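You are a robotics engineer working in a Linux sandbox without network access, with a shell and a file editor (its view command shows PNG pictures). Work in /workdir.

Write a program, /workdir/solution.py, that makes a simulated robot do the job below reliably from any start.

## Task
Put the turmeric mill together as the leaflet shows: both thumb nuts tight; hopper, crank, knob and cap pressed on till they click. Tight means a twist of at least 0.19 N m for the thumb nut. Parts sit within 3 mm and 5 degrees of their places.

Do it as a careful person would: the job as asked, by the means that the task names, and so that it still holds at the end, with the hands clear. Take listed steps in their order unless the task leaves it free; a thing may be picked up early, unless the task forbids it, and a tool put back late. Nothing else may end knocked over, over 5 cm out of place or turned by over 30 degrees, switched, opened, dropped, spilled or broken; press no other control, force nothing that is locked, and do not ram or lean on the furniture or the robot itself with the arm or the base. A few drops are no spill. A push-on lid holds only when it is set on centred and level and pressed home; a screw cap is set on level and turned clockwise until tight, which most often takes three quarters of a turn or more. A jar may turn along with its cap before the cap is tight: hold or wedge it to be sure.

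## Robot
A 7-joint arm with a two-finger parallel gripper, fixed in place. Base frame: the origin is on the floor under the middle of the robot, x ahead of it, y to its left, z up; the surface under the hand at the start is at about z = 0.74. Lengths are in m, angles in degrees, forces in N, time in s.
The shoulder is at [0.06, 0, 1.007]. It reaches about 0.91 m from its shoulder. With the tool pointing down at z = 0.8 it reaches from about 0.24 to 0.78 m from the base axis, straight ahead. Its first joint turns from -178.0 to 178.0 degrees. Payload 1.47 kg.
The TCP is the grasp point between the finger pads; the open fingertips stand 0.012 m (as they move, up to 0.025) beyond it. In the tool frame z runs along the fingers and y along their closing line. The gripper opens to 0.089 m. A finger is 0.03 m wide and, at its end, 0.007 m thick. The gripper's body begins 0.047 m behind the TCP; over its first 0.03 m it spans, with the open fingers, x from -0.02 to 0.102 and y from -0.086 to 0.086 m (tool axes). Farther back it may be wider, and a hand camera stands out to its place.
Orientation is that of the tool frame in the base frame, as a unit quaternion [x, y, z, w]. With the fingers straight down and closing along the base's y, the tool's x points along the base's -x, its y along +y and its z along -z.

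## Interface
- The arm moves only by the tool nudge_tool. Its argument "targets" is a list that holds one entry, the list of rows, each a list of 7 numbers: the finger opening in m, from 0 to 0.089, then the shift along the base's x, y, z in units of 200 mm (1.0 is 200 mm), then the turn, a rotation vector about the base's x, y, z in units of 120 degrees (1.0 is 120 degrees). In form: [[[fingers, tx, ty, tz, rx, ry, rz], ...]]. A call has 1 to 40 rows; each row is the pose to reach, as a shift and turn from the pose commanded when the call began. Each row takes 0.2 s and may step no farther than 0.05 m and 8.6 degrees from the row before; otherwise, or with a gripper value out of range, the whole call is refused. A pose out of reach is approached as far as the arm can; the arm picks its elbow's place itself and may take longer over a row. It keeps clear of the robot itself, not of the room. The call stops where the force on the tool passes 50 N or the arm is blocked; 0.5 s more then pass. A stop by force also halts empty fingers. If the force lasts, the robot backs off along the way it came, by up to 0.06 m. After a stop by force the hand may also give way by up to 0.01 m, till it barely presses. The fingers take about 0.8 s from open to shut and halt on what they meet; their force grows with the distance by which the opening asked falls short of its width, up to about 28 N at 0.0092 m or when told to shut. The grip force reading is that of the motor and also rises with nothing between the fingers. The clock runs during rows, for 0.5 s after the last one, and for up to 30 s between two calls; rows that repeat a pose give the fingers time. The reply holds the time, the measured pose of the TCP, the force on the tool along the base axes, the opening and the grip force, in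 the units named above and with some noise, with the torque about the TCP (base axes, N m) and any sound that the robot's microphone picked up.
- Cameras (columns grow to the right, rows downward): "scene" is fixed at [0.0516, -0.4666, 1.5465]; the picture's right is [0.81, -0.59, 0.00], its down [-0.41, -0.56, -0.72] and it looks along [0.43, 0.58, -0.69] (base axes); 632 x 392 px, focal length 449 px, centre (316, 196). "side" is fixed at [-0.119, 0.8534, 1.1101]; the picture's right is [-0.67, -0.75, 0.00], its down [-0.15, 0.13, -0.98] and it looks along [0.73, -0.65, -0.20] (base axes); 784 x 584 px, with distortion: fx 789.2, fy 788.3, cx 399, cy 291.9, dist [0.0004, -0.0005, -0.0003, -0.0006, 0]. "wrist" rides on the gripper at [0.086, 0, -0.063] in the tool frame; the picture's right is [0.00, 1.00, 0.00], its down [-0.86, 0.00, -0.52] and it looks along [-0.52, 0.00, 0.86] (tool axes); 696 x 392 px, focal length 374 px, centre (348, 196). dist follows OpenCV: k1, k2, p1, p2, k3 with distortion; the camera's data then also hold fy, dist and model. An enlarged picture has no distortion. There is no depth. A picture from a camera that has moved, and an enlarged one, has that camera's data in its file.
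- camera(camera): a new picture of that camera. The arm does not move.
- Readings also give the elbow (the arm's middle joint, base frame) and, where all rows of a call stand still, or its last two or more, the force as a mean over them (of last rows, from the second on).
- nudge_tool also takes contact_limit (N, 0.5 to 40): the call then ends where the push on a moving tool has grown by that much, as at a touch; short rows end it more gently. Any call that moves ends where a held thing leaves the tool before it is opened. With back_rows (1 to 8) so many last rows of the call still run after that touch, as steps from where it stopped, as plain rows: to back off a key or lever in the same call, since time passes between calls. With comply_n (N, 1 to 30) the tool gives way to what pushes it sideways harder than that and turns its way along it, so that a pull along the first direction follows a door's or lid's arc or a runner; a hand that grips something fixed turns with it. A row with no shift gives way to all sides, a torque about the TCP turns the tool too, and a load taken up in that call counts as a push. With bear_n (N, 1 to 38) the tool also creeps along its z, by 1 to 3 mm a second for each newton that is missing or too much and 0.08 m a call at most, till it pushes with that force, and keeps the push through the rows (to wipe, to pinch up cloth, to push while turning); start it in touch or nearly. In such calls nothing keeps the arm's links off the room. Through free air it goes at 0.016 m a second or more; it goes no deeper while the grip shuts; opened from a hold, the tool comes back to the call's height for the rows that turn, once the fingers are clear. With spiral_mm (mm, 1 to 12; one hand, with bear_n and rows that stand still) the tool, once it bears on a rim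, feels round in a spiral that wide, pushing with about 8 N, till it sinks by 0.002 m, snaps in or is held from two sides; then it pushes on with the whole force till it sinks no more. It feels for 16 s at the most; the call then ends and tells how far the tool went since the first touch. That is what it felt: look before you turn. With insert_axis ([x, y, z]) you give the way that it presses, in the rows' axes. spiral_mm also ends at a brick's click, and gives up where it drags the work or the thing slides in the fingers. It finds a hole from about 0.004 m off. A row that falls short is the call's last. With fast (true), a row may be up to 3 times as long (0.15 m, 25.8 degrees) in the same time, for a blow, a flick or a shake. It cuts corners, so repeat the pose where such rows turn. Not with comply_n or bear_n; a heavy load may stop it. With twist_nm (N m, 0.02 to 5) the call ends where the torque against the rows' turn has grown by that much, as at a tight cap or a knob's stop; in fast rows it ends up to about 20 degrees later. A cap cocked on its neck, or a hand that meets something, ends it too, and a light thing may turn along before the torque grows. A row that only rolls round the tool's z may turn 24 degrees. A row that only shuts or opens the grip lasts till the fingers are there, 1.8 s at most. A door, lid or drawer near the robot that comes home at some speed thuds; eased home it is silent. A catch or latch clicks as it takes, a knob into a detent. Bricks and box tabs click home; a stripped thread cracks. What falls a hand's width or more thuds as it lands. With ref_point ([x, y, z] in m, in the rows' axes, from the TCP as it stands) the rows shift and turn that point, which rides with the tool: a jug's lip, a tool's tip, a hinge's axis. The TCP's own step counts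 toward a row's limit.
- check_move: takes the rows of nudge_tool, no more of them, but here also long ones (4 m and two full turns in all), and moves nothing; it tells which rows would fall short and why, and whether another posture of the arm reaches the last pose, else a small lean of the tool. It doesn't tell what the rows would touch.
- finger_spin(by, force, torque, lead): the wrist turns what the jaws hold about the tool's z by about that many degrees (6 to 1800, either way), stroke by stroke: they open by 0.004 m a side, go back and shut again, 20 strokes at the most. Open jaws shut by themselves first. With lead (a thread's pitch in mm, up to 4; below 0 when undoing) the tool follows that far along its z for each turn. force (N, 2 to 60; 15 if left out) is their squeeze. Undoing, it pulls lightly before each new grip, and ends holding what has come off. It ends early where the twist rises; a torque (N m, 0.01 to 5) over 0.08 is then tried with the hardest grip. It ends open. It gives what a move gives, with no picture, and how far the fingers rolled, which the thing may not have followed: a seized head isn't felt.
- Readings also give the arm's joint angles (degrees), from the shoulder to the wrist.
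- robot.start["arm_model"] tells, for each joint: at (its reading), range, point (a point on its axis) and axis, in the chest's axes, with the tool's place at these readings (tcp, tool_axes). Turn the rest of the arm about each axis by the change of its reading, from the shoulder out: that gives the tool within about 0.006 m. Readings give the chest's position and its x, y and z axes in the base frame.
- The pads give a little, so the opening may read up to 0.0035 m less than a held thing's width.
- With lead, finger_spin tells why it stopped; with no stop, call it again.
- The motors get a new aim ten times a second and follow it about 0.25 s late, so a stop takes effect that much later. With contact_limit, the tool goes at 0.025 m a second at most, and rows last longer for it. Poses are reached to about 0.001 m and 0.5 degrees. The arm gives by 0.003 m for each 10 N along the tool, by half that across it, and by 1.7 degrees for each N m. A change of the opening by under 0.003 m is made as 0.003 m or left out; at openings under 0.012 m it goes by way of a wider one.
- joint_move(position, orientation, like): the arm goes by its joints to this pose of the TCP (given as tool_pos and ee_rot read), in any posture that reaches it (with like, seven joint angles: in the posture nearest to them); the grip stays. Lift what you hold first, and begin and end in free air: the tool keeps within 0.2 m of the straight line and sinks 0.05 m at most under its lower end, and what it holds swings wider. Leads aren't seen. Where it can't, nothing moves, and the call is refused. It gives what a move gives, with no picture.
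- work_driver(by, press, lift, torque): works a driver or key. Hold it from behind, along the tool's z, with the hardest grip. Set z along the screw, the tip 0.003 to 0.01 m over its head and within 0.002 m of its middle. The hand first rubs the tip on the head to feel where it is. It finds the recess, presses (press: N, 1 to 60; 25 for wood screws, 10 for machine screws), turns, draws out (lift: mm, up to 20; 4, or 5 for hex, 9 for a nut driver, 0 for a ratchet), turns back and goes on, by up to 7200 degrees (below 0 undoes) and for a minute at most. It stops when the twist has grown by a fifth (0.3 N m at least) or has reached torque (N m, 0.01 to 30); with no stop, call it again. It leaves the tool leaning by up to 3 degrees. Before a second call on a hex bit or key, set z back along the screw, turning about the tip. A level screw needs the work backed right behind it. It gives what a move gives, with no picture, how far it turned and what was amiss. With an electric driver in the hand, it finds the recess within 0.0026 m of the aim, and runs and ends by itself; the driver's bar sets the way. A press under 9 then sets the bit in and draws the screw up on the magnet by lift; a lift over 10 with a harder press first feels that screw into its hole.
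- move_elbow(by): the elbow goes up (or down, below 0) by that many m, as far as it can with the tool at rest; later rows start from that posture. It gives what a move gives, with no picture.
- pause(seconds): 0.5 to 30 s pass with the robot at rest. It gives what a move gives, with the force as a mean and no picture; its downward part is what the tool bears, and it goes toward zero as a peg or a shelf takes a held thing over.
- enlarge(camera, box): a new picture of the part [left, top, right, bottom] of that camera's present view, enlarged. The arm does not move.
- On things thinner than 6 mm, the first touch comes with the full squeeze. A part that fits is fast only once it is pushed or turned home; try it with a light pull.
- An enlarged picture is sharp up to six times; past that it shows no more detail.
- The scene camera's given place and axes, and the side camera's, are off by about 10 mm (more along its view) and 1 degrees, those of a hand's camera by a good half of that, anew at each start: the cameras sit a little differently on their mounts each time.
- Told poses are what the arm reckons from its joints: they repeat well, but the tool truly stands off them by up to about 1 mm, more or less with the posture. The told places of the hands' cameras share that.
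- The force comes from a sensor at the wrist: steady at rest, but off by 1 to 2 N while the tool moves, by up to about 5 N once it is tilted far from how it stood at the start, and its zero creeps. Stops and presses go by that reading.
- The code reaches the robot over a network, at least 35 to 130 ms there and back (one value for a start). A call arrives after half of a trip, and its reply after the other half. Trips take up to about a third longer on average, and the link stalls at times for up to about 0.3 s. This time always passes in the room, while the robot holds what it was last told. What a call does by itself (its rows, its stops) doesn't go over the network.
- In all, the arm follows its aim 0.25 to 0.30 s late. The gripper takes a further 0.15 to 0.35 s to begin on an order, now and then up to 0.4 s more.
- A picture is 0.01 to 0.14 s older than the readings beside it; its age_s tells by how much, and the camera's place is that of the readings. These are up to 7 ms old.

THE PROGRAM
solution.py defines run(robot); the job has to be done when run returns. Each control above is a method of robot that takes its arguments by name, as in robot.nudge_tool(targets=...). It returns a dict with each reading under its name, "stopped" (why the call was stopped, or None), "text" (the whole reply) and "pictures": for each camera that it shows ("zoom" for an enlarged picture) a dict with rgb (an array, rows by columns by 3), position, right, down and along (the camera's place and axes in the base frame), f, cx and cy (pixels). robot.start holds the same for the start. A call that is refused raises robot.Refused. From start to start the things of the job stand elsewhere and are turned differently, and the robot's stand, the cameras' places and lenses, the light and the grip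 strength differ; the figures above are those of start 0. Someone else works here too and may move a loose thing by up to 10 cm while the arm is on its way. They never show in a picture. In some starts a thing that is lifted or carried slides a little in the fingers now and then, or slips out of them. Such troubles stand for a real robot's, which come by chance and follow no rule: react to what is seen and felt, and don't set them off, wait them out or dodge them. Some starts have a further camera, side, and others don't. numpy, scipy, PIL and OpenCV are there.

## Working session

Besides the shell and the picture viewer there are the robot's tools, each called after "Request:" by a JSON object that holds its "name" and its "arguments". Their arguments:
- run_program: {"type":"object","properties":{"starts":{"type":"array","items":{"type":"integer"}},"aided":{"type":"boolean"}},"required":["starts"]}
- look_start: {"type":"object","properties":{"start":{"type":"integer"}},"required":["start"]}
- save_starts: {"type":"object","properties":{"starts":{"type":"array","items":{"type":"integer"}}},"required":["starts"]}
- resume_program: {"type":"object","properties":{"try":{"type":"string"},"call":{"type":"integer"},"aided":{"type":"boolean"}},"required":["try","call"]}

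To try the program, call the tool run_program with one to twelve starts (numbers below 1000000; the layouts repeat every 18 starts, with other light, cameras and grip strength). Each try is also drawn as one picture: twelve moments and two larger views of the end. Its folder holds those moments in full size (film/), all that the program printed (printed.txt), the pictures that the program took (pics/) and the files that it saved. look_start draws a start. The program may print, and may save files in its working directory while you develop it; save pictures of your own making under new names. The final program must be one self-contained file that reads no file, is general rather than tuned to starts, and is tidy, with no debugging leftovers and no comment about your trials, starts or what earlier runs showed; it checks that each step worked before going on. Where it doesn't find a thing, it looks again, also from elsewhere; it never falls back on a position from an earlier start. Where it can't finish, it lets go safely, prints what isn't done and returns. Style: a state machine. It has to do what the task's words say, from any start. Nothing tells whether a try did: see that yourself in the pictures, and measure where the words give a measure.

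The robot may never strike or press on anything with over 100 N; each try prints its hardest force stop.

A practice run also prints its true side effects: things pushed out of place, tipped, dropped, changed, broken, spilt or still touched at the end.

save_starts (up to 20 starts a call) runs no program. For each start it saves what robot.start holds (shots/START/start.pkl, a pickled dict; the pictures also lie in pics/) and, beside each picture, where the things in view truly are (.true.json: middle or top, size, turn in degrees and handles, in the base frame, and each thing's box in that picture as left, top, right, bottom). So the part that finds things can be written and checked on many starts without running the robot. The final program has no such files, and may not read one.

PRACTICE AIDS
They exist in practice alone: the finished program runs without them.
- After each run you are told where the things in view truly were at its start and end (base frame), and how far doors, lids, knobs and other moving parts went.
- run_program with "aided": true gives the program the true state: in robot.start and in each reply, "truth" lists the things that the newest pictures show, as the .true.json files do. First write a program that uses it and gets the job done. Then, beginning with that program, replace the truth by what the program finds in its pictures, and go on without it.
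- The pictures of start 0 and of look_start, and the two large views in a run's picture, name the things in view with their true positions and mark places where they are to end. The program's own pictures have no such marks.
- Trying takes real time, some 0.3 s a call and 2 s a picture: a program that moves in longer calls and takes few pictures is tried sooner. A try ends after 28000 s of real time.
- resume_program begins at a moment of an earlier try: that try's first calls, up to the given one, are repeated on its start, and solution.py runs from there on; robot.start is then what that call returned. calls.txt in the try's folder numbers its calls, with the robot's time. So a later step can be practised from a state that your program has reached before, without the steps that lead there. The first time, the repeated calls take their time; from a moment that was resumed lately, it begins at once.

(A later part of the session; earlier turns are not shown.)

Request:
{"name": "run_program", "arguments": {"starts": [3,4,5,6,7,8,9,10]}}

```text
start 3: the program ran to its end; ended at 1020 s after 474 calls; force stops 0; side effects: none; picture: runs/025_start3/film.png
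truly, at the start (base frame, m): catch scoop middle [0.534, 0.09, 0.757], turned 178.0 degrees; six-sided ring burr middle [0.67, 0.091, 0.757], turned 92.0 degrees; mill spindle middle [0.561, 0.231, 0.808], turned -107.0 degrees; brass spacer middle [0.65, 0.327, 0.746], turned 138.0 degrees; cone burr middle [0.381, 0.024, 0.753], turned 98.0 degrees; feed auger middle [0.466, 0.325, 0.75], turned 126.0 degrees; bearing bridge middle [0.653, -0.267, 0.745], turned -127.0 degrees; flanged bush middle [0.452, -0.099, 0.749], turned 87.0 degrees; fineness ring middle [0.748, -0.295, 0.745], turned 40.0 degrees; brass hopper middle [0.747, -0.041, 0.762], turned 20.0 degrees; thumb nut middle [0.551, -0.357, 0.747], turned 150.0 degrees; thumb nut middle [0.566, -0.2, 0.747], turned -137.0 degrees; mill crank middle [0.837, -0.308, 0.752], turned 63.0 degrees; crank knob middle [0.52, -0.11, 0.753], turned 169.0 degrees; red spindle cap middle [0.804, -0.239, 0.747], turned -174.0 degrees
truly, at the end (base frame, m): catch scoop middle [0.598, -0.025, 0.767], turned -90.0 degrees; six-sided ring burr middle [0.618, -0.025, 0.819], turned -30.0 degrees; mill spindle middle [0.618, -0.025, 0.861], turned 132.0 degrees; brass spacer middle [0.618, -0.025, 0.814], turned 19.0 degrees; cone burr middle [0.618, -0.025, 0.833], turned 15.0 degrees; feed auger middle [0.618, -0.025, 0.857], turned -12.0 degrees; bearing bridge middle [0.618, -0.025, 0.879], turned 90.0 degrees; flanged bush middle [0.618, -0.026, 0.884], turned 9.0 degrees; fineness ring middle [0.618, -0.026, 0.898], turned -26.0 degrees; brass hopper middle [0.618, -0.025, 0.842], turned -69.0 degrees; thumb nut middle [0.618, 0.025, 0.891], turned -114.0 degrees; thumb nut middle [0.618, -0.075, 0.891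], turned 126.0 degrees; mill crank middle [0.618, -0.058, 0.916], turned -91.0 degrees; crank knob middle [0.617, -0.092, 0.931], turned 87.0 degrees; red spindle cap middle [0.618, -0.026, 0.924], turned 109.0 degrees; spindle holder middle [0.561, 0.231, 0.755], turned -107.0 degrees
The mill is put together.

start 4: the program ran to its end; ended at 1165 s after 552 calls; force stops 0; side effects: none; picture: runs/025_start4/film.png
truly, at the start (base frame, m): catch scoop middle [0.717, 0.229, 0.757], turned 151.0 degrees; six-sided ring burr middle [0.607, 0.204, 0.757], turned 146.0 degrees; mill spindle middle [0.667, 0.39, 0.808], turned -85.0 degrees; brass spacer middle [0.462, 0.244, 0.746], turned -83.0 degrees; cone burr middle [0.451, 0.297, 0.753], turned -2.0 degrees; feed auger middle [0.624, -0.041, 0.75], turned -71.0 degrees; bearing bridge middle [0.851, -0.293, 0.745], turned -47.0 degrees; flanged bush middle [0.459, -0.15, 0.749], turned 167.0 degrees; fineness ring middle [0.644, -0.128, 0.745], turned 57.0 degrees; brass hopper middle [0.393, 0.158, 0.762], turned -131.0 degrees; thumb nut middle [0.727, 0.111, 0.747], turned 177.0 degrees; thumb nut middle [0.639, -0.339, 0.747], turned -22.0 degrees; mill crank middle [0.503, -0.072, 0.752], turned -90.0 degrees; crank knob middle [0.564, -0.036, 0.753], turned -161.0 degrees; red spindle cap middle [0.618, -0.197, 0.747], turned -65.0 degrees
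truly, at the end (base frame, m): catch scoop middle [0.598, 0.075, 0.767], turned -90.0 degrees; six-sided ring burr middle [0.618, 0.075, 0.819], turned 150.0 degrees; mill spindle middle [0.618, 0.074, 0.861], turned -26.0 degrees; brass spacer middle [0.618, 0.075, 0.814], turned -72.0 degrees; cone burr middle [0.618, 0.075, 0.833], turned 70.0 degrees; feed auger middle [0.618, 0.074, 0.857], turned -40.0 degrees; bearing bridge middle [0.618, 0.075, 0.879], turned 90.0 degrees; flanged bush middle [0.618, 0.074, 0.884], turned -98.0 degrees; fineness ring middle [0.618, 0.074, 0.898], turned 162.0 degrees; brass hopper middle [0.618, 0.075, 0.842], turned -71.0 degrees; thumb nut middle [0.618, 0.025, 0.891], turned -128.0 degrees; thumb nut middle [0.618, 0.125, 0.891], turned 58.0 degrees; mill crank middle [0.618, 0.042, 0.916], turned -91.0 degrees; crank knob middle [0.617, 0.007, 0.931], turned 35.0 degrees; red spindle cap middle [0.618, 0.073, 0.924], turned 39.0 degrees; spindle holder middle [0.667, 0.39, 0.755], turned -85.0 degrees
The mill is put together.

start 5: the program ran to its end; ended at 1057 s after 496 calls; force stops 0; side effects: none; picture: runs/025_start5/film.png
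truly, at the start (base frame, m): catch scoop middle [0.556, 0.185, 0.757], turned 114.0 degrees; six-sided ring burr middle [0.435, 0.008, 0.757], turned 66.0 degrees; mill spindle middle [0.554, 0.32, 0.808], turned -78.0 degrees; brass spacer middle [0.694, 0.202, 0.746], turned -8.0 degrees; cone burr middle [0.705, 0.285, 0.753], turned 64.0 degrees; feed auger middle [0.702, 0.072, 0.75], turned 151.0 degrees; bearing bridge middle [0.498, -0.248, 0.745], turned 65.0 degrees; flanged bush middle [0.506, 0.061, 0.749], turned 40.0 degrees; fineness ring middle [0.625, -0.113, 0.745], turned -65.0 degrees; brass hopper middle [0.767, -0.393, 0.762], turned -8.0 degrees; thumb nut middle [0.697, 0.15, 0.747], turned 142.0 degrees; thumb nut middle [0.709, -0.006, 0.747], turned -170.0 degrees; mill crank middle [0.773, -0.003, 0.752], turned 84.0 degrees; crank knob middle [0.642, -0.347, 0.753], turned -106.0 degrees; red spindle cap middle [0.691, -0.257, 0.747], turned 122.0 degrees
truly, at the end (base frame, m): catch scoop middle [0.597, 0.025, 0.767], turned -90.0 degrees; six-sided ring burr middle [0.618, 0.025, 0.819], turned 150.0 degrees; mill spindle middle [0.618, 0.024, 0.861], turned -18.0 degrees; brass spacer middle [0.618, 0.025, 0.814], turned 17.0 degrees; cone burr middle [0.618, 0.025, 0.833], turned 98.0 degrees; feed auger middle [0.618, 0.025, 0.857], turned -113.0 degrees; bearing bridge middle [0.618, 0.025, 0.879], turned -90.0 degrees; flanged bush middle [0.618, 0.024, 0.884], turned 92.0 degrees; fineness ring middle [0.618, 0.024, 0.898], turned 31.0 degrees; brass hopper middle [0.618, 0.025, 0.842], turned 132.0 degrees; thumb nut middle [0.618, 0.075, 0.891], turned -97.0 degrees; thumb nut middle [0.618, -0.025, 0.891], turned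 94.0 degrees; mill crank middle [0.618, -0.008, 0.916], turned -90.0 degrees; crank knob middle [0.618, -0.042, 0.931], turned 180.0 degrees; red spindle cap middle [0.618, 0.024, 0.924], turned -134.0 degrees; spindle holder middle [0.553, 0.32, 0.755], turned -78.0 degrees
The mill is put together.

start 6: the program ran to its end; ended at 1404 s after 735 calls; force stops 0; side effects: none; picture: runs/025_start6/film.png
truly, at the start (base frame, m): catch scoop middle [0.456, 0.073, 0.757], turned 59.0 degrees; six-sided ring burr middle [0.629, 0.327, 0.757], turned -42.0 degrees; mill spindle middle [0.644, 0.194, 0.808], turned -97.0 degrees; brass spacer middle [0.703, 0.277, 0.746], turned -159.0 degrees; cone burr middle [0.574, 0.432, 0.753], turned -135.0 degrees; feed auger middle [0.728, 0.164, 0.75], turned -99.0 degrees; bearing bridge middle [0.517, -0.065, 0.745], turned -81.0 degrees; flanged bush middle [0.707, -0.147, 0.749], turned -80.0 degrees; fineness ring middle [0.683, -0.437, 0.745], turned -76.0 degrees; brass hopper middle [0.881, -0.098, 0.762], turned -23.0 degrees; thumb nut middle [0.769, -0.238, 0.747], turned 152.0 degrees; thumb nut middle [0.893, -0.223, 0.747], turned 53.0 degrees; mill crank middle [0.633, -0.145, 0.752], turned 81.0 degrees; crank knob middle [0.709, -0.32, 0.753], turned -29.0 degrees; red spindle cap middle [0.429, -0.164, 0.747], turned -123.0 degrees
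truly, at the end (base frame, m): catch scoop middle [0.648, 0.025, 0.767], turned -90.0 degrees; six-sided ring burr middle [0.668, 0.025, 0.819], turned -30.0 degrees; mill spindle middle [0.668, 0.024, 0.861], turned -31.0 degrees; brass spacer middle [0.668, 0.025, 0.814], turned -111.0 degrees; cone burr middle [0.668, 0.025, 0.833], turned -88.0 degrees; feed auger middle [0.668, 0.025, 0.857], turned 33.0 degrees; bearing bridge middle [0.668, 0.025, 0.879], turned 90.0 degrees; flanged bush middle [0.668, 0.024, 0.884], turned 45.0 degrees; fineness ring middle [0.668, 0.024, 0.898], turned 65.0 degrees; brass hopper middle [0.668, 0.025, 0.842], turned 97.0 degrees; thumb nut middle [0.668, 0.075, 0.891], turned -125.0 degrees; thumb nut middle [0.668, -0.025, 0.891], turned -31.0 degrees; mill crank middle [0.662, -0.007, 0.916], turned -100.0 degrees; crank knob middle [0.824, -0.114, 0.752], turned -13.0 degrees; red spindle cap middle [0.668, 0.024, 0.924], turned -13.0 degrees; spindle holder middle [0.644, 0.194, 0.755], turned -97.0 degrees
! 1093 knob the knob did not click
! 1132 knob the knob did not click
! 1170 knob the knob did not click
! 1209 knob the knob did not click
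! 1247 knob the knob did not click
! 1286 knob the knob did not click
! 1325 knob the knob did not click
! 1363 knob the knob did not click
! 1402 knob the knob did not click
Stopped: the knob did not click. Not done: knob.

start 7: the program ran to its end; ended at 1781 s after 775 calls; force stops 0; side effects: none; picture: runs/025_start7/film.png
truly, at the start (base frame, m): catch scoop middle [0.445, 0.01, 0.757], turned 115.0 degrees; six-sided ring burr middle [0.606, -0.061, 0.757], turned 78.0 degrees; mill spindle middle [0.572, 0.381, 0.808], turned -72.0 degrees; brass spacer middle [0.31, 0.258, 0.746], turned 126.0 degrees; cone burr middle [0.465, 0.298, 0.753], turned -156.0 degrees; feed auger middle [0.595, 0.554, 0.75], turned 166.0 degrees; bearing bridge middle [0.671, 0.242, 0.745], turned 96.0 degrees; flanged bush middle [0.712, -0.231, 0.749], turned 87.0 degrees; fineness ring middle [0.568, -0.252, 0.745], turned -66.0 degrees; brass hopper middle [0.556, -0.163, 0.762], turned 111.0 degrees; thumb nut middle [0.415, 0.228, 0.747], turned -5.0 degrees; thumb nut middle [0.544, -0.312, 0.747], turned 5.0 degrees; mill crank middle [0.437, -0.333, 0.752], turned -55.0 degrees; crank knob middle [0.42, -0.092, 0.753], turned -47.0 degrees; red spindle cap middle [0.887, -0.127, 0.747], turned 109.0 degrees; spindle holder middle [0.572, 0.381, 0.755], turned -72.0 degrees
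truly, at the end (base frame, m): catch scoop middle [0.511, -0.037, 0.791], turned -178.0 degrees; six-sided ring burr middle [0.618, 0.075, 0.819], turned 90.0 degrees; mill spindle middle [0.572, 0.381, 0.808], turned -72.0 degrees; brass spacer middle [0.31, 0.258, 0.746], turned 126.0 degrees; cone burr middle [0.465, 0.298, 0.753], turned -156.0 degrees; feed auger middle [0.595, 0.554, 0.75], turned 166.0 degrees; bearing bridge middle [0.671, 0.242, 0.745], turned 96.0 degrees; flanged bush middle [0.712, -0.231, 0.749], turned 87.0 degrees; fineness ring middle [0.568, -0.252, 0.745], turned -66.0 degrees; brass hopper middle [0.556, -0.163, 0.762], turned 111.0 degrees; thumb nut middle [0.415, 0.228, 0.747], turned -5.0 degrees; thumb nut middle [0.544, -0.312, 0.747], turned 5.0 degrees; mill crank middle [0.437, -0.333, 0.752], turned -55.0 degrees; crank knob middle [0.42, -0.092, 0.753], turned -47.0 degrees; red spindle cap middle [0.887, -0.127, 0.747], turned 109.0 degrees; spindle holder middle [0.572, 0.381, 0.755], turned -72.0 degrees
! 99 scoop there is no way to take the scoop
! 1749 scoop the scoop could not be brought to its place
Stopped: the scoop could not be brought to its place. Not done: scoop, spindle, spacer, cone burr, auger, hopper, bridge, bush, thumb nut, thumb nut, fineness ring, crank, cap, knob.

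start 8: the program ran to its end; ended at 1242 s after 560 calls; force stops 0; side effects: none; picture: runs/025_start8/film.png
truly, at the start (base frame, m): catch scoop middle [0.493, 0.454, 0.757], turned -28.0 degrees; six-sided ring burr middle [0.693, 0.475, 0.757], turned 171.0 degrees; mill spindle middle [0.527, 0.319, 0.808], turned -121.0 degrees; brass spacer middle [0.438, 0.327, 0.746], turned 101.0 degrees; cone burr middle [0.481, 0.136, 0.753], turned -134.0 degrees; feed auger middle [0.378, 0.206, 0.75], turned 58.0 degrees; bearing bridge middle [0.353, -0.281, 0.745], turned -133.0 degrees; flanged bush middle [0.525, -0.257, 0.749], turned -84.0 degrees; fineness ring middle [0.496, -0.01, 0.745], turned -175.0 degrees; brass hopper middle [0.698, -0.184, 0.762], turned -169.0 degrees; thumb nut middle [0.643, -0.072, 0.747], turned -172.0 degrees; thumb nut middle [0.705, 0.147, 0.747], turned 124.0 degrees; mill crank middle [0.457, 0.072, 0.752], turned 14.0 degrees; crank knob middle [0.376, -0.089, 0.753], turned 61.0 degrees; red spindle cap middle [0.517, -0.108, 0.747], turned -161.0 degrees; spindle holder middle [0.527, 0.319, 0.755], turned -121.0 degrees
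truly, at the end (base frame, m): catch scoop middle [0.598, 0.075, 0.767], turned -90.0 degrees; six-sided ring burr middle [0.618, 0.075, 0.819], turned -151.0 degrees; mill spindle middle [0.618, 0.074, 0.861], turned -61.0 degrees; brass spacer middle [0.618, 0.075, 0.814], turned -149.0 degrees; cone burr middle [0.618, 0.075, 0.833], turned -70.0 degrees; feed auger middle [0.618, 0.074, 0.857], turned 117.0 degrees; bearing bridge middle [0.618, 0.075, 0.879], turned 90.0 degrees; flanged bush middle [0.618, 0.074, 0.884], turned 43.0 degrees; fineness ring middle [0.618, 0.074, 0.898], turned -61.0 degrees; brass hopper middle [0.618, 0.075, 0.842], turned -64.0 degrees; thumb nut middle [0.618, 0.125, 0.891], turned -101.0 degrees; thumb nut middle [0.618, 0.025, 0.891], turned 150.0 degrees; mill crank middle [0.618, 0.042, 0.916], turned -91.0 degrees; crank knob middle [0.617, 0.007, 0.931], turned -166.0 degrees; red spindle cap middle [0.618, 0.073, 0.924], turned -57.0 degrees; mill leaflet middle [0.848, 0.223, 0.873], turned -89.0 degrees
The mill is put together.

start 9: the program ran to its end; ended at 1075 s after 494 calls; force stops 0; side effects: none; picture: runs/025_start9/film.png
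truly, at the start (base frame, m): catch scoop middle [0.531, 0.39, 0.757], turned 42.0 degrees; six-sided ring burr middle [0.579, 0.568, 0.757], turned 111.0 degrees; mill spindle middle [0.691, 0.378, 0.808], turned -63.0 degrees; brass spacer middle [0.494, 0.296, 0.746], turned 11.0 degrees; cone burr middle [0.486, 0.209, 0.753], turned 86.0 degrees; feed auger middle [0.67, 0.172, 0.75], turned 172.0 degrees; bearing bridge middle [0.759, -0.136, 0.745], turned -100.0 degrees; flanged bush middle [0.554, -0.127, 0.749], turned 70.0 degrees; fineness ring middle [0.391, 0.073, 0.745], turned 73.0 degrees; brass hopper middle [0.724, -0.323, 0.762], turned -177.0 degrees; thumb nut middle [0.707, 0.093, 0.747], turned -123.0 degrees; thumb nut middle [0.657, -0.147, 0.747], turned 94.0 degrees; mill crank middle [0.484, 0.109, 0.752], turned 137.0 degrees; crank knob middle [0.599, -0.348, 0.753], turned -11.0 degrees; red spindle cap middle [0.575, -0.277, 0.747], turned 39.0 degrees; lemon scent wick middle [0.538, -0.45, 0.758], turned -90.0 degrees
truly, at the end (base frame, m): catch scoop middle [0.598, 0.075, 0.767], turned -90.0 degrees; six-sided ring burr middle [0.618, 0.075, 0.819], turned 150.0 degrees; mill spindle middle [0.618, 0.074, 0.861], turned -5.0 degrees; brass spacer middle [0.618, 0.075, 0.814], turned 57.0 degrees; cone burr middle [0.618, 0.075, 0.833], turned -98.0 degrees; feed auger middle [0.618, 0.074, 0.857], turned -145.0 degrees; bearing bridge middle [0.619, 0.074, 0.879], turned 90.0 degrees; flanged bush middle [0.619, 0.074, 0.884], turned 177.0 degrees; fineness ring middle [0.618, 0.073, 0.898], turned 162.0 degrees; brass hopper middle [0.618, 0.075, 0.842], turned -62.0 degrees; thumb nut middle [0.618, 0.025, 0.891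], turned -81.0 degrees; thumb nut middle [0.618, 0.125, 0.891], turned -179.0 degrees; mill crank middle [0.618, 0.041, 0.916], turned -91.0 degrees; crank knob middle [0.617, 0.006, 0.931], turned 179.0 degrees; red spindle cap middle [0.619, 0.073, 0.924], turned 157.0 degrees; spindle holder middle [0.691, 0.378, 0.755], turned -63.0 degrees
! 238 cone burr the arm was stopped on its way (stopped in row 18: the held thing left
The mill is put together.

start 10: the program ran to its end; ended at 1065 s after 507 calls; force stops 0; side effects: none; picture: runs/025_start10/film.png
truly, at the start (base frame, m): catch scoop middle [0.554, 0.329, 0.757], turned 78.0 degrees; six-sided ring burr middle [0.436, 0.009, 0.757], turned 116.0 degrees; mill spindle middle [0.589, 0.109, 0.808], turned -82.0 degrees; brass spacer middle [0.529, 0.179, 0.746], turned 2.0 degrees; cone burr middle [0.683, 0.124, 0.753], turned 117.0 degrees; feed auger middle [0.664, 0.202, 0.75], turned 67.0 degrees; bearing bridge middle [0.4, -0.411, 0.745], turned 103.0 degrees; flanged bush middle [0.71, -0.168, 0.749], turned -165.0 degrees; fineness ring middle [0.511, -0.263, 0.745], turned -166.0 degrees; brass hopper middle [0.64, -0.446, 0.762], turned -155.0 degrees; thumb nut middle [0.794, -0.27, 0.747], turned -30.0 degrees; thumb nut middle [0.796, -0.073, 0.747], turned -128.0 degrees; mill crank middle [0.415, -0.138, 0.752], turned 81.0 degrees; crank knob middle [0.561, -0.153, 0.753], turned -5.0 degrees; red spindle cap middle [0.728, 0.015, 0.747], turned 5.0 degrees; spindle holder middle [0.589, 0.109, 0.755], turned -82.0 degrees
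truly, at the end (base frame, m): catch scoop middle [0.598, -0.025, 0.767], turned -90.0 degrees; six-sided ring burr middle [0.618, -0.025, 0.819], turned 29.0 degrees; mill spindle middle [0.618, -0.025, 0.861], turned 174.0 degrees; brass spacer middle [0.618, -0.025, 0.814], turned -74.0 degrees; cone burr middle [0.618, -0.025, 0.833], turned 23.0 degrees; feed auger middle [0.618, -0.025, 0.857], turned -37.0 degrees; bearing bridge middle [0.618, -0.025, 0.879], turned 90.0 degrees; flanged bush middle [0.617, -0.025, 0.884], turned 124.0 degrees; fineness ring middle [0.617, -0.025, 0.898], turned 140.0 degrees; brass hopper middle [0.618, -0.025, 0.842], turned 158.0 degrees; thumb nut middle [0.618, -0.075, 0.891], turned -107.0 degrees; thumb nut middle [0.618, 0.025, 0.891], turned -34.0 degrees; mill crank middle [0.618, -0.057, 0.916], turned -89.0 degrees; crank knob middle [0.619, -0.092, 0.932], turned -166.0 degrees; red spindle cap middle [0.617, -0.026, 0.924], turned -114.0 degrees; spindle holder middle [0.589, 0.109, 0.755], turned -82.0 degrees
The mill is put together.
```

```bash
cd /workdir; ls runs | tail -20; wc -l dev/p*.py; cat dev/lg.sh; ls runs/025_start6 | head -30
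```

```text
016_start0
017_start0
018_start0
019_start0
020_start0
021_start0
022_start0
023_start0
024_start1
024_start2
024_start3
024_start4
025_start10
025_start3
025_start4
025_start5
025_start6
025_start7
025_start8
025_start9
   103 dev/p0_head.py
   176 dev/p1_shapes.py
   206 dev/p2_parts.py
   291 dev/p3_vision.py
   187 dev/p4_arm.py
   269 dev/p5_plan.py
   312 dev/p6_bench.py
    99 dev/p7_hand.py
   477 dev/p8_job.py
  2120 total
#!/bin/bash
# lg.sh run from_regex nlines : part of a log without the call lines
sed -n "/$2/,\$p" /workdir/runs/$1/log.txt | grep -v '^   #' | head -${3:-30} | cut -c1-200
calls.txt
film
film.png
log.txt
pics
printed.txt
s001_stock.jpg
s002_ring_burr_hover.jpg
s003_ring_burr_hand.jpg
s004_ring_burr_sight.jpg
s005_ring_burr_seat.jpg
s006_bridge_hover.jpg
s007_bridge_hand.jpg
s008_stock.jpg
s009_scoop_hover.jpg
s010_scoop_hand.jpg
s011_scoop_sight.jpg
s012_scoop_seat.jpg
s013_spindle_hover.jpg
s014_spindle_hand.jpg
s015_spindle_sight.jpg
s016_spindle_seat.jpg
s017_spacer_hover.jpg
s018_spacer_hand.jpg
s019_spacer_sight.jpg
s020_spacer_seat.jpg
s021_cone_burr_hover.jpg
s022_cone_burr_hand.jpg
s023_cone_burr_sight.jpg
s024_cone_burr_seat.jpg
```

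```bash
cd /workdir; cat dev/p8_job.py
```

```text
# ---------------------------------------------------------------- the job

@dataclass
class Move:
    """A part, how to take it and where to bring it: to its seat, or to a spot on the table."""
    part: Thing
    grip: Grip
    goal: Pose
    to_seat: bool
    origin: Pose = None
    felt_in: bool = False


class Assembly:
    """The state machine. Each state is a method that returns the next one; a setback leads to recover."""

    MOST_SETBACKS = 8
    MOST_APPROACHES = 16
    TIGHT = 0.3
    HARDEST_PRESS = 42

    def __init__(self, robot):
        self.robot = robot
        self.arm = Arm(robot)
        self.planner = Planner(self.arm)
        self.bench = Bench(self.arm, self.planner)
        self.hand = Hand(self.arm, self.planner, self.bench)
        self.todo = list(JOBS)
        self.move = None
        self.missed = None
        self.trouble = None
        self.tight = False
        self.setbacks = self.approaches = 0

    def run(self):
        state = self.survey
        while state:
            try:
                state = state()
            except (Setback, self.robot.Refused) as trouble:
                self.trouble = str(trouble)
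                self.setbacks += 1
                state = self.recover if self.setbacks <= self.MOST_SETBACKS else self.give_up

    @property
    def job(self):
        return self.todo[0]

    @property
    def clicked(self):
        return "snap" in self.arm.sounds or "click" in self.arm.sounds

    def at_height(self, pose, z):
        """The pose moved straight up or down, till its foot is z mm over the table."""
        return pose.shifted(UP * (self.bench.table_z + z * MM - pose.p[2]))

    def height(self, pose):
        return (pose.p[2] - self.bench.table_z) / MM

    # ------------------------------------------------------------ finding a part

    def survey(self):
        self.bench.survey()
        return self.choose

    def choose(self):
        """Settles what to pick up next."""
        if not self.todo:
            return self.inspect
        self.move = None
        parts = self.bench.loose(self.job.kind)
        if not parts:
            return self.search
        blockers = self.in_lane() if self.job.kind is SCOOP else []
        if blockers:
            self.move = self.move_aside(blockers[0])
        else:
            self.move = self.first_move(parts[0], [parts[0]]) or self.make_room(parts[0])
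        if self.move is None:
            self.doubt(parts[0])
            raise Setback(f"there is no way to take the {self.job.kind.name}")
        return self.pick

    def doubt(self, part):
        """Strikes a part off the stock, to be looked for afresh."""
        if part in self.bench.things:
            self.bench.things.remove(part)
        self.bench.mistaken.append(part)
        self.missed = part.kind, part.middle

    def search(self):
        """Looks for a missing part: where it was last, then all over the table, from two sets of places."""
        bench = self.bench
        kind, point = self.missed or (self.job.kind, None)
        self.missed = None
        seen = []
        for views in bench.searches(point):
            bench.take_stock(views)
            if sum(thing.score > 0.38 for thing in bench.loose(kind)) >= bench.wanted[kind]:
                return self.choose
            bench.fallen.add(kind)
            seen += views
        bench.take_stock(seen, picky=False)
        if not bench.loose(self.job.kind):
            self.setbacks += 3
            raise Setback(f"the {self.job.kind.name} is nowhere to be seen")
        return self.choose

    # ------------------------------------------------------------ planning a move

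    def in_lane(self):
        """The parts that lie where the scoop is slid in."""
        lane = Shape(box(-34, 34, -165, 0, 7, 80))
        return [thing for thing in self.bench.things if thing.loose and thing.kind.holds and thing.kind is not SCOOP
                and lane.contains(self.bench.mill.pose.inner(thing.points), 0).any()]

    def move_to_seat(self, part, but):
        """A move that takes a part straight to its seat, or None. The things in but are no obstacles."""
        job, mill, points = self.job, self.bench.mill, self.bench.points(*but)
        for grip in self.planner.grips(part, job.kind.holds[:1], job.leans if part.tilt < 20 else ALL_LEANS, points):
            moves = []
            for yaw, lean in itertools.product(job.yaws, grip.leans_for(0)):
                spin = Pose(R=tool_attitude(yaw, lean) @ grip.tool.R.T).yaw
                if job.kind.period and abs(wrap(spin, job.kind.period)) > 3 or job.kind is THUMB_NUT and abs(lean) > 2:
                    continue
                seat = mill.pose @ upright(np.array(job.seat) * MM, spin - wrap(spin, job.kind.period or 1))
                tool = self.at_height(seat, job.release) @ grip.tool
                joints = self.planner.posture(tool, hand_boxes(grip.width + 8 * MM), points, -1 * MM)
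                above = self.arm.kinematics.solve(self.at_height(seat, job.entry + 30) @ grip.tool)
                if joints is not None and above is not None:
                    moves.append((abs(joints[6]) + 100 * len(moves) * (yaw == 270), len(moves), Move(part, grip, seat, True)))
            if moves:
                return min(moves)[2]
        return None

    def set_downs(self, part, tilt, but, grips=None):
        """Yields moves that put a part on a free spot of the table with this tilt (None: as it is)."""
        points = self.bench.points(*but)
        spots = self.bench.free_spots(part, points)
        leans = ALL_LEANS if part.tilt > 20 else range(0, 51, 10)
        for grip in grips or self.planner.grips(part, part.kind.holds, leans, points):
            taken = tilt_and_yaw(grip.on(part).R)[1]
            yaws = sorted(range(-300, -59, 30), key=lambda yaw: abs(wrap(yaw - taken)))
            for lean, spot, yaw in itertools.product(grip.leans_for(tilt), spots, yaws):
                goal = resting(part.shape, tool_attitude(yaw, lean) @ grip.tool.R.T, spot)
                strain = self.planner.strain(goal @ grip.tool, grip.opening, points, 0.06)
                if strain is not None and strain < 2.5:
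                    yield Move(part, grip, goal, False)

    def move_aside(self, part):
        return next(self.set_downs(part, None, [part]), None)

    def move_nearer(self, part, stops, but):
        """The first move of a way to the seat with so many stops on the table, or None."""
        if stops == 0:
            return self.move_to_seat(part, but)
        lower = [tilt for tilt in {0, *part.kind.tilts} if quarter_turns(part.kind, tilt) == part.quarter_turns - 1]
        found = []
        for tilt in lower + [None] * (part.quarter_turns < stops):
            for move in itertools.islice(self.set_downs(part, tilt, but), 12):
                then = self.move_nearer(part.at(move.goal), stops - 1, but)
                if then:
                    found.append((then.grip.cost - abs(then.grip.lean) / 10, len(found), move))
                    if found[-1][0] < 1.2 or len(found) > 5 or stops > 1:
                        break
            if found:
                return min(found)[2]
        return None

    def first_move(self, part, but):
        """The first move of the way to the seat with the fewest stops, or None."""
        moves = (self.move_nearer(part, part.quarter_turns + more, but) for more in range(3))
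        return next(filter(None, moves), None)

    def make_room(self, part):
        """A move that takes away a neighbour which is in the way, or None."""
        near = [thing for thing in self.bench.things if thing.loose and thing.kind.holds and thing is not part]
        near.sort(key=lambda thing: cdist(thing.points[::5], part.points[::5]).min())
        for count, thing in enumerate(near[:3], 1):
            if self.first_move(part, [part, *near[:count]]):
                return self.move_aside(thing)
        return None

    # ------------------------------------------------------------ moving a part

    def pick(self):
        """Goes over the part, looks again, and takes it if all is as planned."""
        arm, bench, part, grip = self.arm, self.bench, self.move.part, self.move.grip
        self.approaches += 1
        if self.approaches > self.MOST_APPROACHES:
            self.trouble = f"the {self.job.kind.name} could not be brought to its place"
            return self.give_up
        planned = grip.on(part)
        rise = hover_height(part, planned)
        arm.set_opening(grip.opening)
        self.planner.travel(planned.shifted(rise * UP), hand_boxes(arm.opening), bench.points())
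        bench.take_stock([arm.look()])
        if part not in bench.things or bench.examine(part) < 0.4:
            self.doubt(part)
            return self.search
        if self.planner.strain(grip.on(part), grip.opening, bench.points(part), rise) is None:
            return self.choose
        self.move.origin = part.pose
        self.hand.take(part, grip)
        arm.sounds = ""
        if not self.move.to_seat:
            return self.set_down
        return self.slide_in if part.kind is SCOOP else self.lower_in

    def set_down(self):
        """Puts the part in the hand on the table, or the spindle back into its holder."""
        hand, goal, part = self.hand, self.move.goal, self.hand.part
        hand.carry(goal.shifted((0.04 if self.bench.in_holder(part.at(goal)) else 0.015) * UP))
        hand.regard()
        hand.move(goal.shifted(-1.5 * MM * UP), step=0.005, contact_limit=2)
        hand.let_go(0.02 + np.ptp(part.at(goal).points[:, 2]))
        part.pose = goal
        return self.choose

    def vantage(self, higher):
        """Where the part waits over its seat: the nearest place from which it leaves its peg in view."""
        hand, job, mill = self.hand, self.job, self.bench.mill.pose
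        for rise, aside in ((14, 0), (22, 0), (28, 0), (28, 24)):
            pose = self.at_height(self.move.goal, job.entry + rise + higher).shifted(aside * MM * mill.R[:, 1])
            eye = (hand.grasp.inverse() @ self.arm.hand_camera).p
            if not job.peg or not hand.part.shape.hides(pose.inner(mill.outer([(job.peg.top + 5 * UP) * MM])), eye)[0]:
                break
        return pose

    def sight(self):
        """Measures what the part in the hand goes onto. Returns the part's pose for each height on its way in.

        The way leads over the peg where that is seen, and then draws the peg into line.
        """
        bench, job = self.bench, self.job
        view = self.arm.look()
        load = (self.hand.part.shape, self.hand.pose)
        mill, support = fit([view], MILL.shape, bench.mill.pose, (1, 1, 0.5, 0, 0, 0.2), (2, 1.2, 0.7),
                            [*bench.screens([view], bench.mill), load])
        mill = mill if support > 0.4 else bench.mill.pose
        seat = mill @ bench.mill.pose.inverse() @ self.move.goal
        sway = bench.sway(job.peg, mill, load) if job.peg else np.zeros(3)
        return lambda z: seat.shifted((z - job.seat[2]) * MM * UP + ramp(job.entry - z, 24, 8) * sway)

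    def lower_in(self):
        """Lowers the part into its place. Where it catches, the hand looks again, and then feels round as well."""
        hand, job = self.hand, self.job
        for attempt in range(4):
            if attempt:
                hand.move(self.at_height(hand.pose, job.entry + 10), step=0.01)
            hand.carry(self.vantage(3 * attempt))
            hand.regard(suspicious=attempt > 1)
            way = self.sight()
            hand.move(way(job.entry + 3))
            if self.sink(way, feel=attempt > 0):
                return self.tighten if job.kind is THUMB_NUT else self.release
        raise Setback(f"the {job.kind.name} does not go in")

    def sink(self, way, feel):
        """Pushes the part lightly down its way. Tells whether it got as deep as it should."""
        hand, release = self.hand, self.job.release
        for push in range(2 + feel):
            if push == 2:
                self.arm.stand(3, bear_n=9, spiral_mm=2.5, insert_axis=[0, 0, -1])
                hand.check()
            now = self.height(hand.pose)
            aside = (hand.pose.p - way(now).p) * [1, 1, 0] * (push == 2)
            hand.follow([way(z).shifted(aside) for z in (*np.arange(now - 4, release, -4), release)], contact_limit=6)
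            if self.height(hand.pose) < release + 2.5:
                return True
        if self.height(hand.pose) < release + 12:
            hand.regard(suspicious=True)
        return self.height(hand.pose) < release + 2.5

    def slide_in(self):
        """Slides the scoop between its rails, up to the stop; it feels to both sides for the gap."""
        hand, job = self.hand, self.job
        ahead, right = self.bench.mill.pose.R[:, 1], self.bench.mill.pose.R[:, 0]
        hand.carry(self.move.goal.shifted(-0.076 * ahead + 0.012 * UP))
        hand.regard()
        seat = self.sight()(job.seat[2] + 2)
        for aside in (0, 1, -1, 2, -2, 3, -3, 4, -4):
            hand.move(seat.shifted(-0.075 * ahead + 0.8 * MM * aside * right), step=0.005)
            hand.move(seat.shifted(-0.06 * ahead + 0.8 * MM * aside * right), step=0.003, contact_limit=3)
            if np.dot(seat.p - hand.pose.p, ahead) < 0.065:
                hand.move(seat.shifted(2 * MM * ahead + 0.8 * MM * aside * right), step=0.005, contact_limit=6)
                break
        if np.dot(seat.p - hand.pose.p, ahead) > 2 * MM:
            raise Setback("the scoop does not slide in")
        self.arm.shift(-0.5 * MM * ahead - 2.5 * MM * UP, step=0.002, contact_limit=3)
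        return self.release

    def tighten(self):
        """Turns the nut down its thread till it is tight on the bridge."""
        for _ in range(6):
            stopped = self.arm.call("finger_spin", by=1800, force=15, torque=self.TIGHT, lead=1)
            self.arm.opening = self.arm.width
            if stopped:
                break
        self.tight = "twist" in (stopped or "")
        return self.release

    def release(self):
        hand, job, part = self.hand, self.job, self.hand.part
        tips = lowest(hand_boxes(self.arm.width), self.arm.pose).min()
        hand.let_go(max(self.bench.table_z + (job.entry + 12) * MM - tips, 0.03))
        part.pose, part.loose = self.move.goal, False
        self.move.felt_in = True
        return self.check

    # ------------------------------------------------------------ checking and pressing

    def check(self):
        """Looks whether the part sits in its place. One that was felt to go in cannot have left the mill."""
        job, part, seat = self.job, self.move.part, self.move.goal
        part.pose = seat
        highest = job.release + 4 if self.move.felt_in else job.entry
        pose = self.bench.measure(part, highest - job.seat[2])
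        if pose is None and not self.move.felt_in:
            self.bench.things.remove(part)
            self.bench.fallen.add(part.kind)
            self.missed, self.move = (part.kind, part.middle), None
            raise Setback(f"the {job.kind.name} is not on the mill")
        part.pose = pose or seat
        if job.press and self.clicked:
            return self.tick_off
        if self.seated(part.pose) and (self.tight or job.kind is not THUMB_NUT):
            return self.press if job.press else self.tick_off
        self.setbacks += 1
        self.trouble = f"the {job.kind.name} does not sit right"
        return self.take_again if self.setbacks <= self.MOST_SETBACKS else self.give_up

    def seated(self, pose):
        """Whether a pose is the seat's. A part that is still to be pressed home stands a little higher."""
        offset = self.move.goal.inner(pose.p) / MM
        aside = 2.3 if self.job.kind is SCOOP else 8 if self.job.kind is KNOB else 3
        return math.hypot(*offset[:2]) < aside and offset[2] < (5 if self.job.press else 2.5)

    def take_again(self):
        """Takes hold of the part where it sits on the mill."""
        arm, job, part, grip = self.arm, self.job, self.move.part, self.move.grip
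        tool = grip.on(part)
        rise = hover_height(part, tool) if job.kind is SCOOP else (job.entry + 30 - self.height(part.pose)) * MM
        arm.set_opening(grip.width + 8 * MM)
        self.planner.travel(tool.shifted(rise * UP), hand_boxes(arm.opening), self.bench.points())
        self.hand.grasp_at(part, grip)
        self.move.felt_in = False
        if job.kind is THUMB_NUT:
            return self.tighten
        self.withdraw()
        return self.slide_in if part.kind is SCOOP else self.lower_in

    def withdraw(self):
        """Draws the part in the hand out of the mill, the way it went in."""
        hand, job, seat = self.hand, self.job, self.move.goal
        offset = self.bench.mill.pose.R.T @ (hand.pose.p - seat.p)
        if job.kind is SCOOP:
            if offset[1] > -0.07 and abs(offset[0]) < 0.01 and offset[2] < 0.02:
                hand.move(hand.pose.shifted(MM * UP - (0.076 + offset[1]) * seat.R[:, 1]), step=0.01)
        elif np.linalg.norm(offset[:2]) < 0.02 and self.height(hand.pose) < job.entry + 10:
            hand.move(self.at_height(hand.pose, job.entry + 14), step=0.005, contact_limit=15)

    def press(self):
        """Presses the part home with the fingertips, ever harder till it clicks."""
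        arm, part, press, mill = self.arm, self.move.part, self.job.press, self.bench.mill.pose
        top = part.pose.p + press.top * MM * UP - press.front * MM * mill.R[:, 1]
        if press.lean:
            # Leaning fingers push the near rim toward the axis as well, so that the part does not tip.
            R, way = tool_attitude(mill.yaw - 90, press.lean), -UP
        else:
            # A loaded arm gives outward as well as upward, which this slant makes up for.
            yaw = min((mill.yaw, mill.yaw + 180), key=lambda yaw: abs(wrap(yaw - tilt_and_yaw(arm.aim.R)[1])))
            R, way = tool_attitude(yaw), 0.37 * unit((arm.kinematics.shoulder - top) * [1, 1, 0]) - UP
        arm.set_opening(press.opening * MM)
        tool = Pose(top - tip_length(arm.opening) * R[:, 2], R)
        self.planner.travel(tool.shifted(0.025 * UP), hand_boxes(arm.opening), self.bench.points())
        arm.line(tool.shifted(-MM * UP), step=0.004, contact_limit=3)
        touch = arm.aim
        for depth in range(6, 43, 3):
            stopped = arm.line(touch.shifted(depth * MM * way), step=0.002)
            if stopped or self.clicked or np.linalg.norm(arm.force) > self.HARDEST_PRESS:
                break
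        arm.line(touch, step=0.006, rest=0)
        arm.line(tool.shifted(0.03 * UP))
        if not self.clicked:
            raise Setback(f"the {part.kind.name} did not click")
        return self.check

    def tick_off(self):
        self.move.part.pose = self.move.goal
        self.bench.wanted[self.todo.pop(0).kind] -= 1
        self.setbacks = self.approaches = 0
        self.tight = False
        return self.choose

    def inspect(self):
        """A last look at the two parts that are still free to move: the crank with its knob, and the scoop."""
        bench, self.move = self.bench, None
        knob, scoop = bench.fitted(KNOB), bench.fitted(SCOOP)
        pose = bench.find_knob()
        swung = pose and bench.mill.pose.inner(pose.p)[1] / MM
        if pose and abs(swung) > 1 and self.approaches < 3:
            self.approaches += 1
            return lambda: self.turn_crank(pose)
        slid = bench.measure(scoop, 0)
        astray = [name for name, good in (("crank", pose and abs(swung) < 2.5),
                                          ("scoop", slid and slid.gap(scoop.pose)[0] < 2.5 * MM)) if not good]
        print(f"Not seen in its place at the end: {', '.join(astray)}." if astray else "The mill is put together.")
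        return None

    def turn_crank(self, pose):
        """Brings the crank into line by its knob."""
        arm, bench, knob, mill = self.arm, self.bench, self.bench.fitted(KNOB), self.bench.mill.pose
        seat, knob.pose = knob.pose, pose
        angle = -heading(mill.inner(pose.p))
        try:
            for grip in self.planner.grips(knob, KNOB.holds, (0,), bench.points(knob))[:1]:
                arm.set_opening(grip.opening)
                self.planner.travel(grip.on(knob).shifted(0.04 * UP), hand_boxes(grip.opening), bench.points())
                self.hand.grasp_at(knob, grip)
                arc = [pose.turned(part * UP, mill.p).p - pose.p for part in np.linspace(0, angle, 3 + int(abs(angle) / 3))]
                arm.send([arm.aim.shifted(step) for step in [*arc, arc[-1]]], contact_limit=8)
                self.hand.let_go(0.04)
        finally:
            knob.pose, knob.loose = seat, False
        return self.inspect

    # ------------------------------------------------------------ when something goes wrong

    def recover(self):
        """Finds the state from which the job goes on."""
        arm, hand, bench, move = self.arm, self.hand, self.bench, self.move
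        if not bench.surveyed:
            return self.survey
        if hand.holds:
            return self.put_back
        lost, hand.part = hand.part, None
        if lost:
            last = arm.pose @ hand.grasp
            arm.set_opening(move.grip.width + 8 * MM)
            if move.to_seat and np.linalg.norm((last.p - move.goal.p)[:2]) < (0.06 if lost.kind is SCOOP else 0.01):
                lost.pose, lost.loose = move.goal, False
                bench.things.append(lost)
            else:
                bench.fallen.add(lost.kind)
                self.missed = lost.kind, last.p
        arm.shift(0.03 * UP)
        if move and not move.part.loose:
            return self.check
        return self.search if self.missed else self.choose

    def put_back(self):
        """Returns the part in the hand to where it was taken from."""
        move = self.move
        if move.to_seat:
            self.withdraw()
        self.move = Move(move.part, move.grip, move.origin, False, move.origin)
        return self.set_down

    def give_up(self):
        """Puts down what the hand holds, draws it clear and tells what is left."""
        try:
            if self.hand.holds:
                self.put_back()
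                self.set_down()
            self.arm.shift(0.05 * UP)
        except (Setback, self.robot.Refused) as trouble:
            print(f"The hand could not be cleared: {trouble}.")
        left = [job.kind.name for job in self.todo] or ["the last look"]
        print(f"Stopped: {self.trouble}. Not done: {', '.join(left)}.")
        return None


def run(robot):
    Assembly(robot).run()
```

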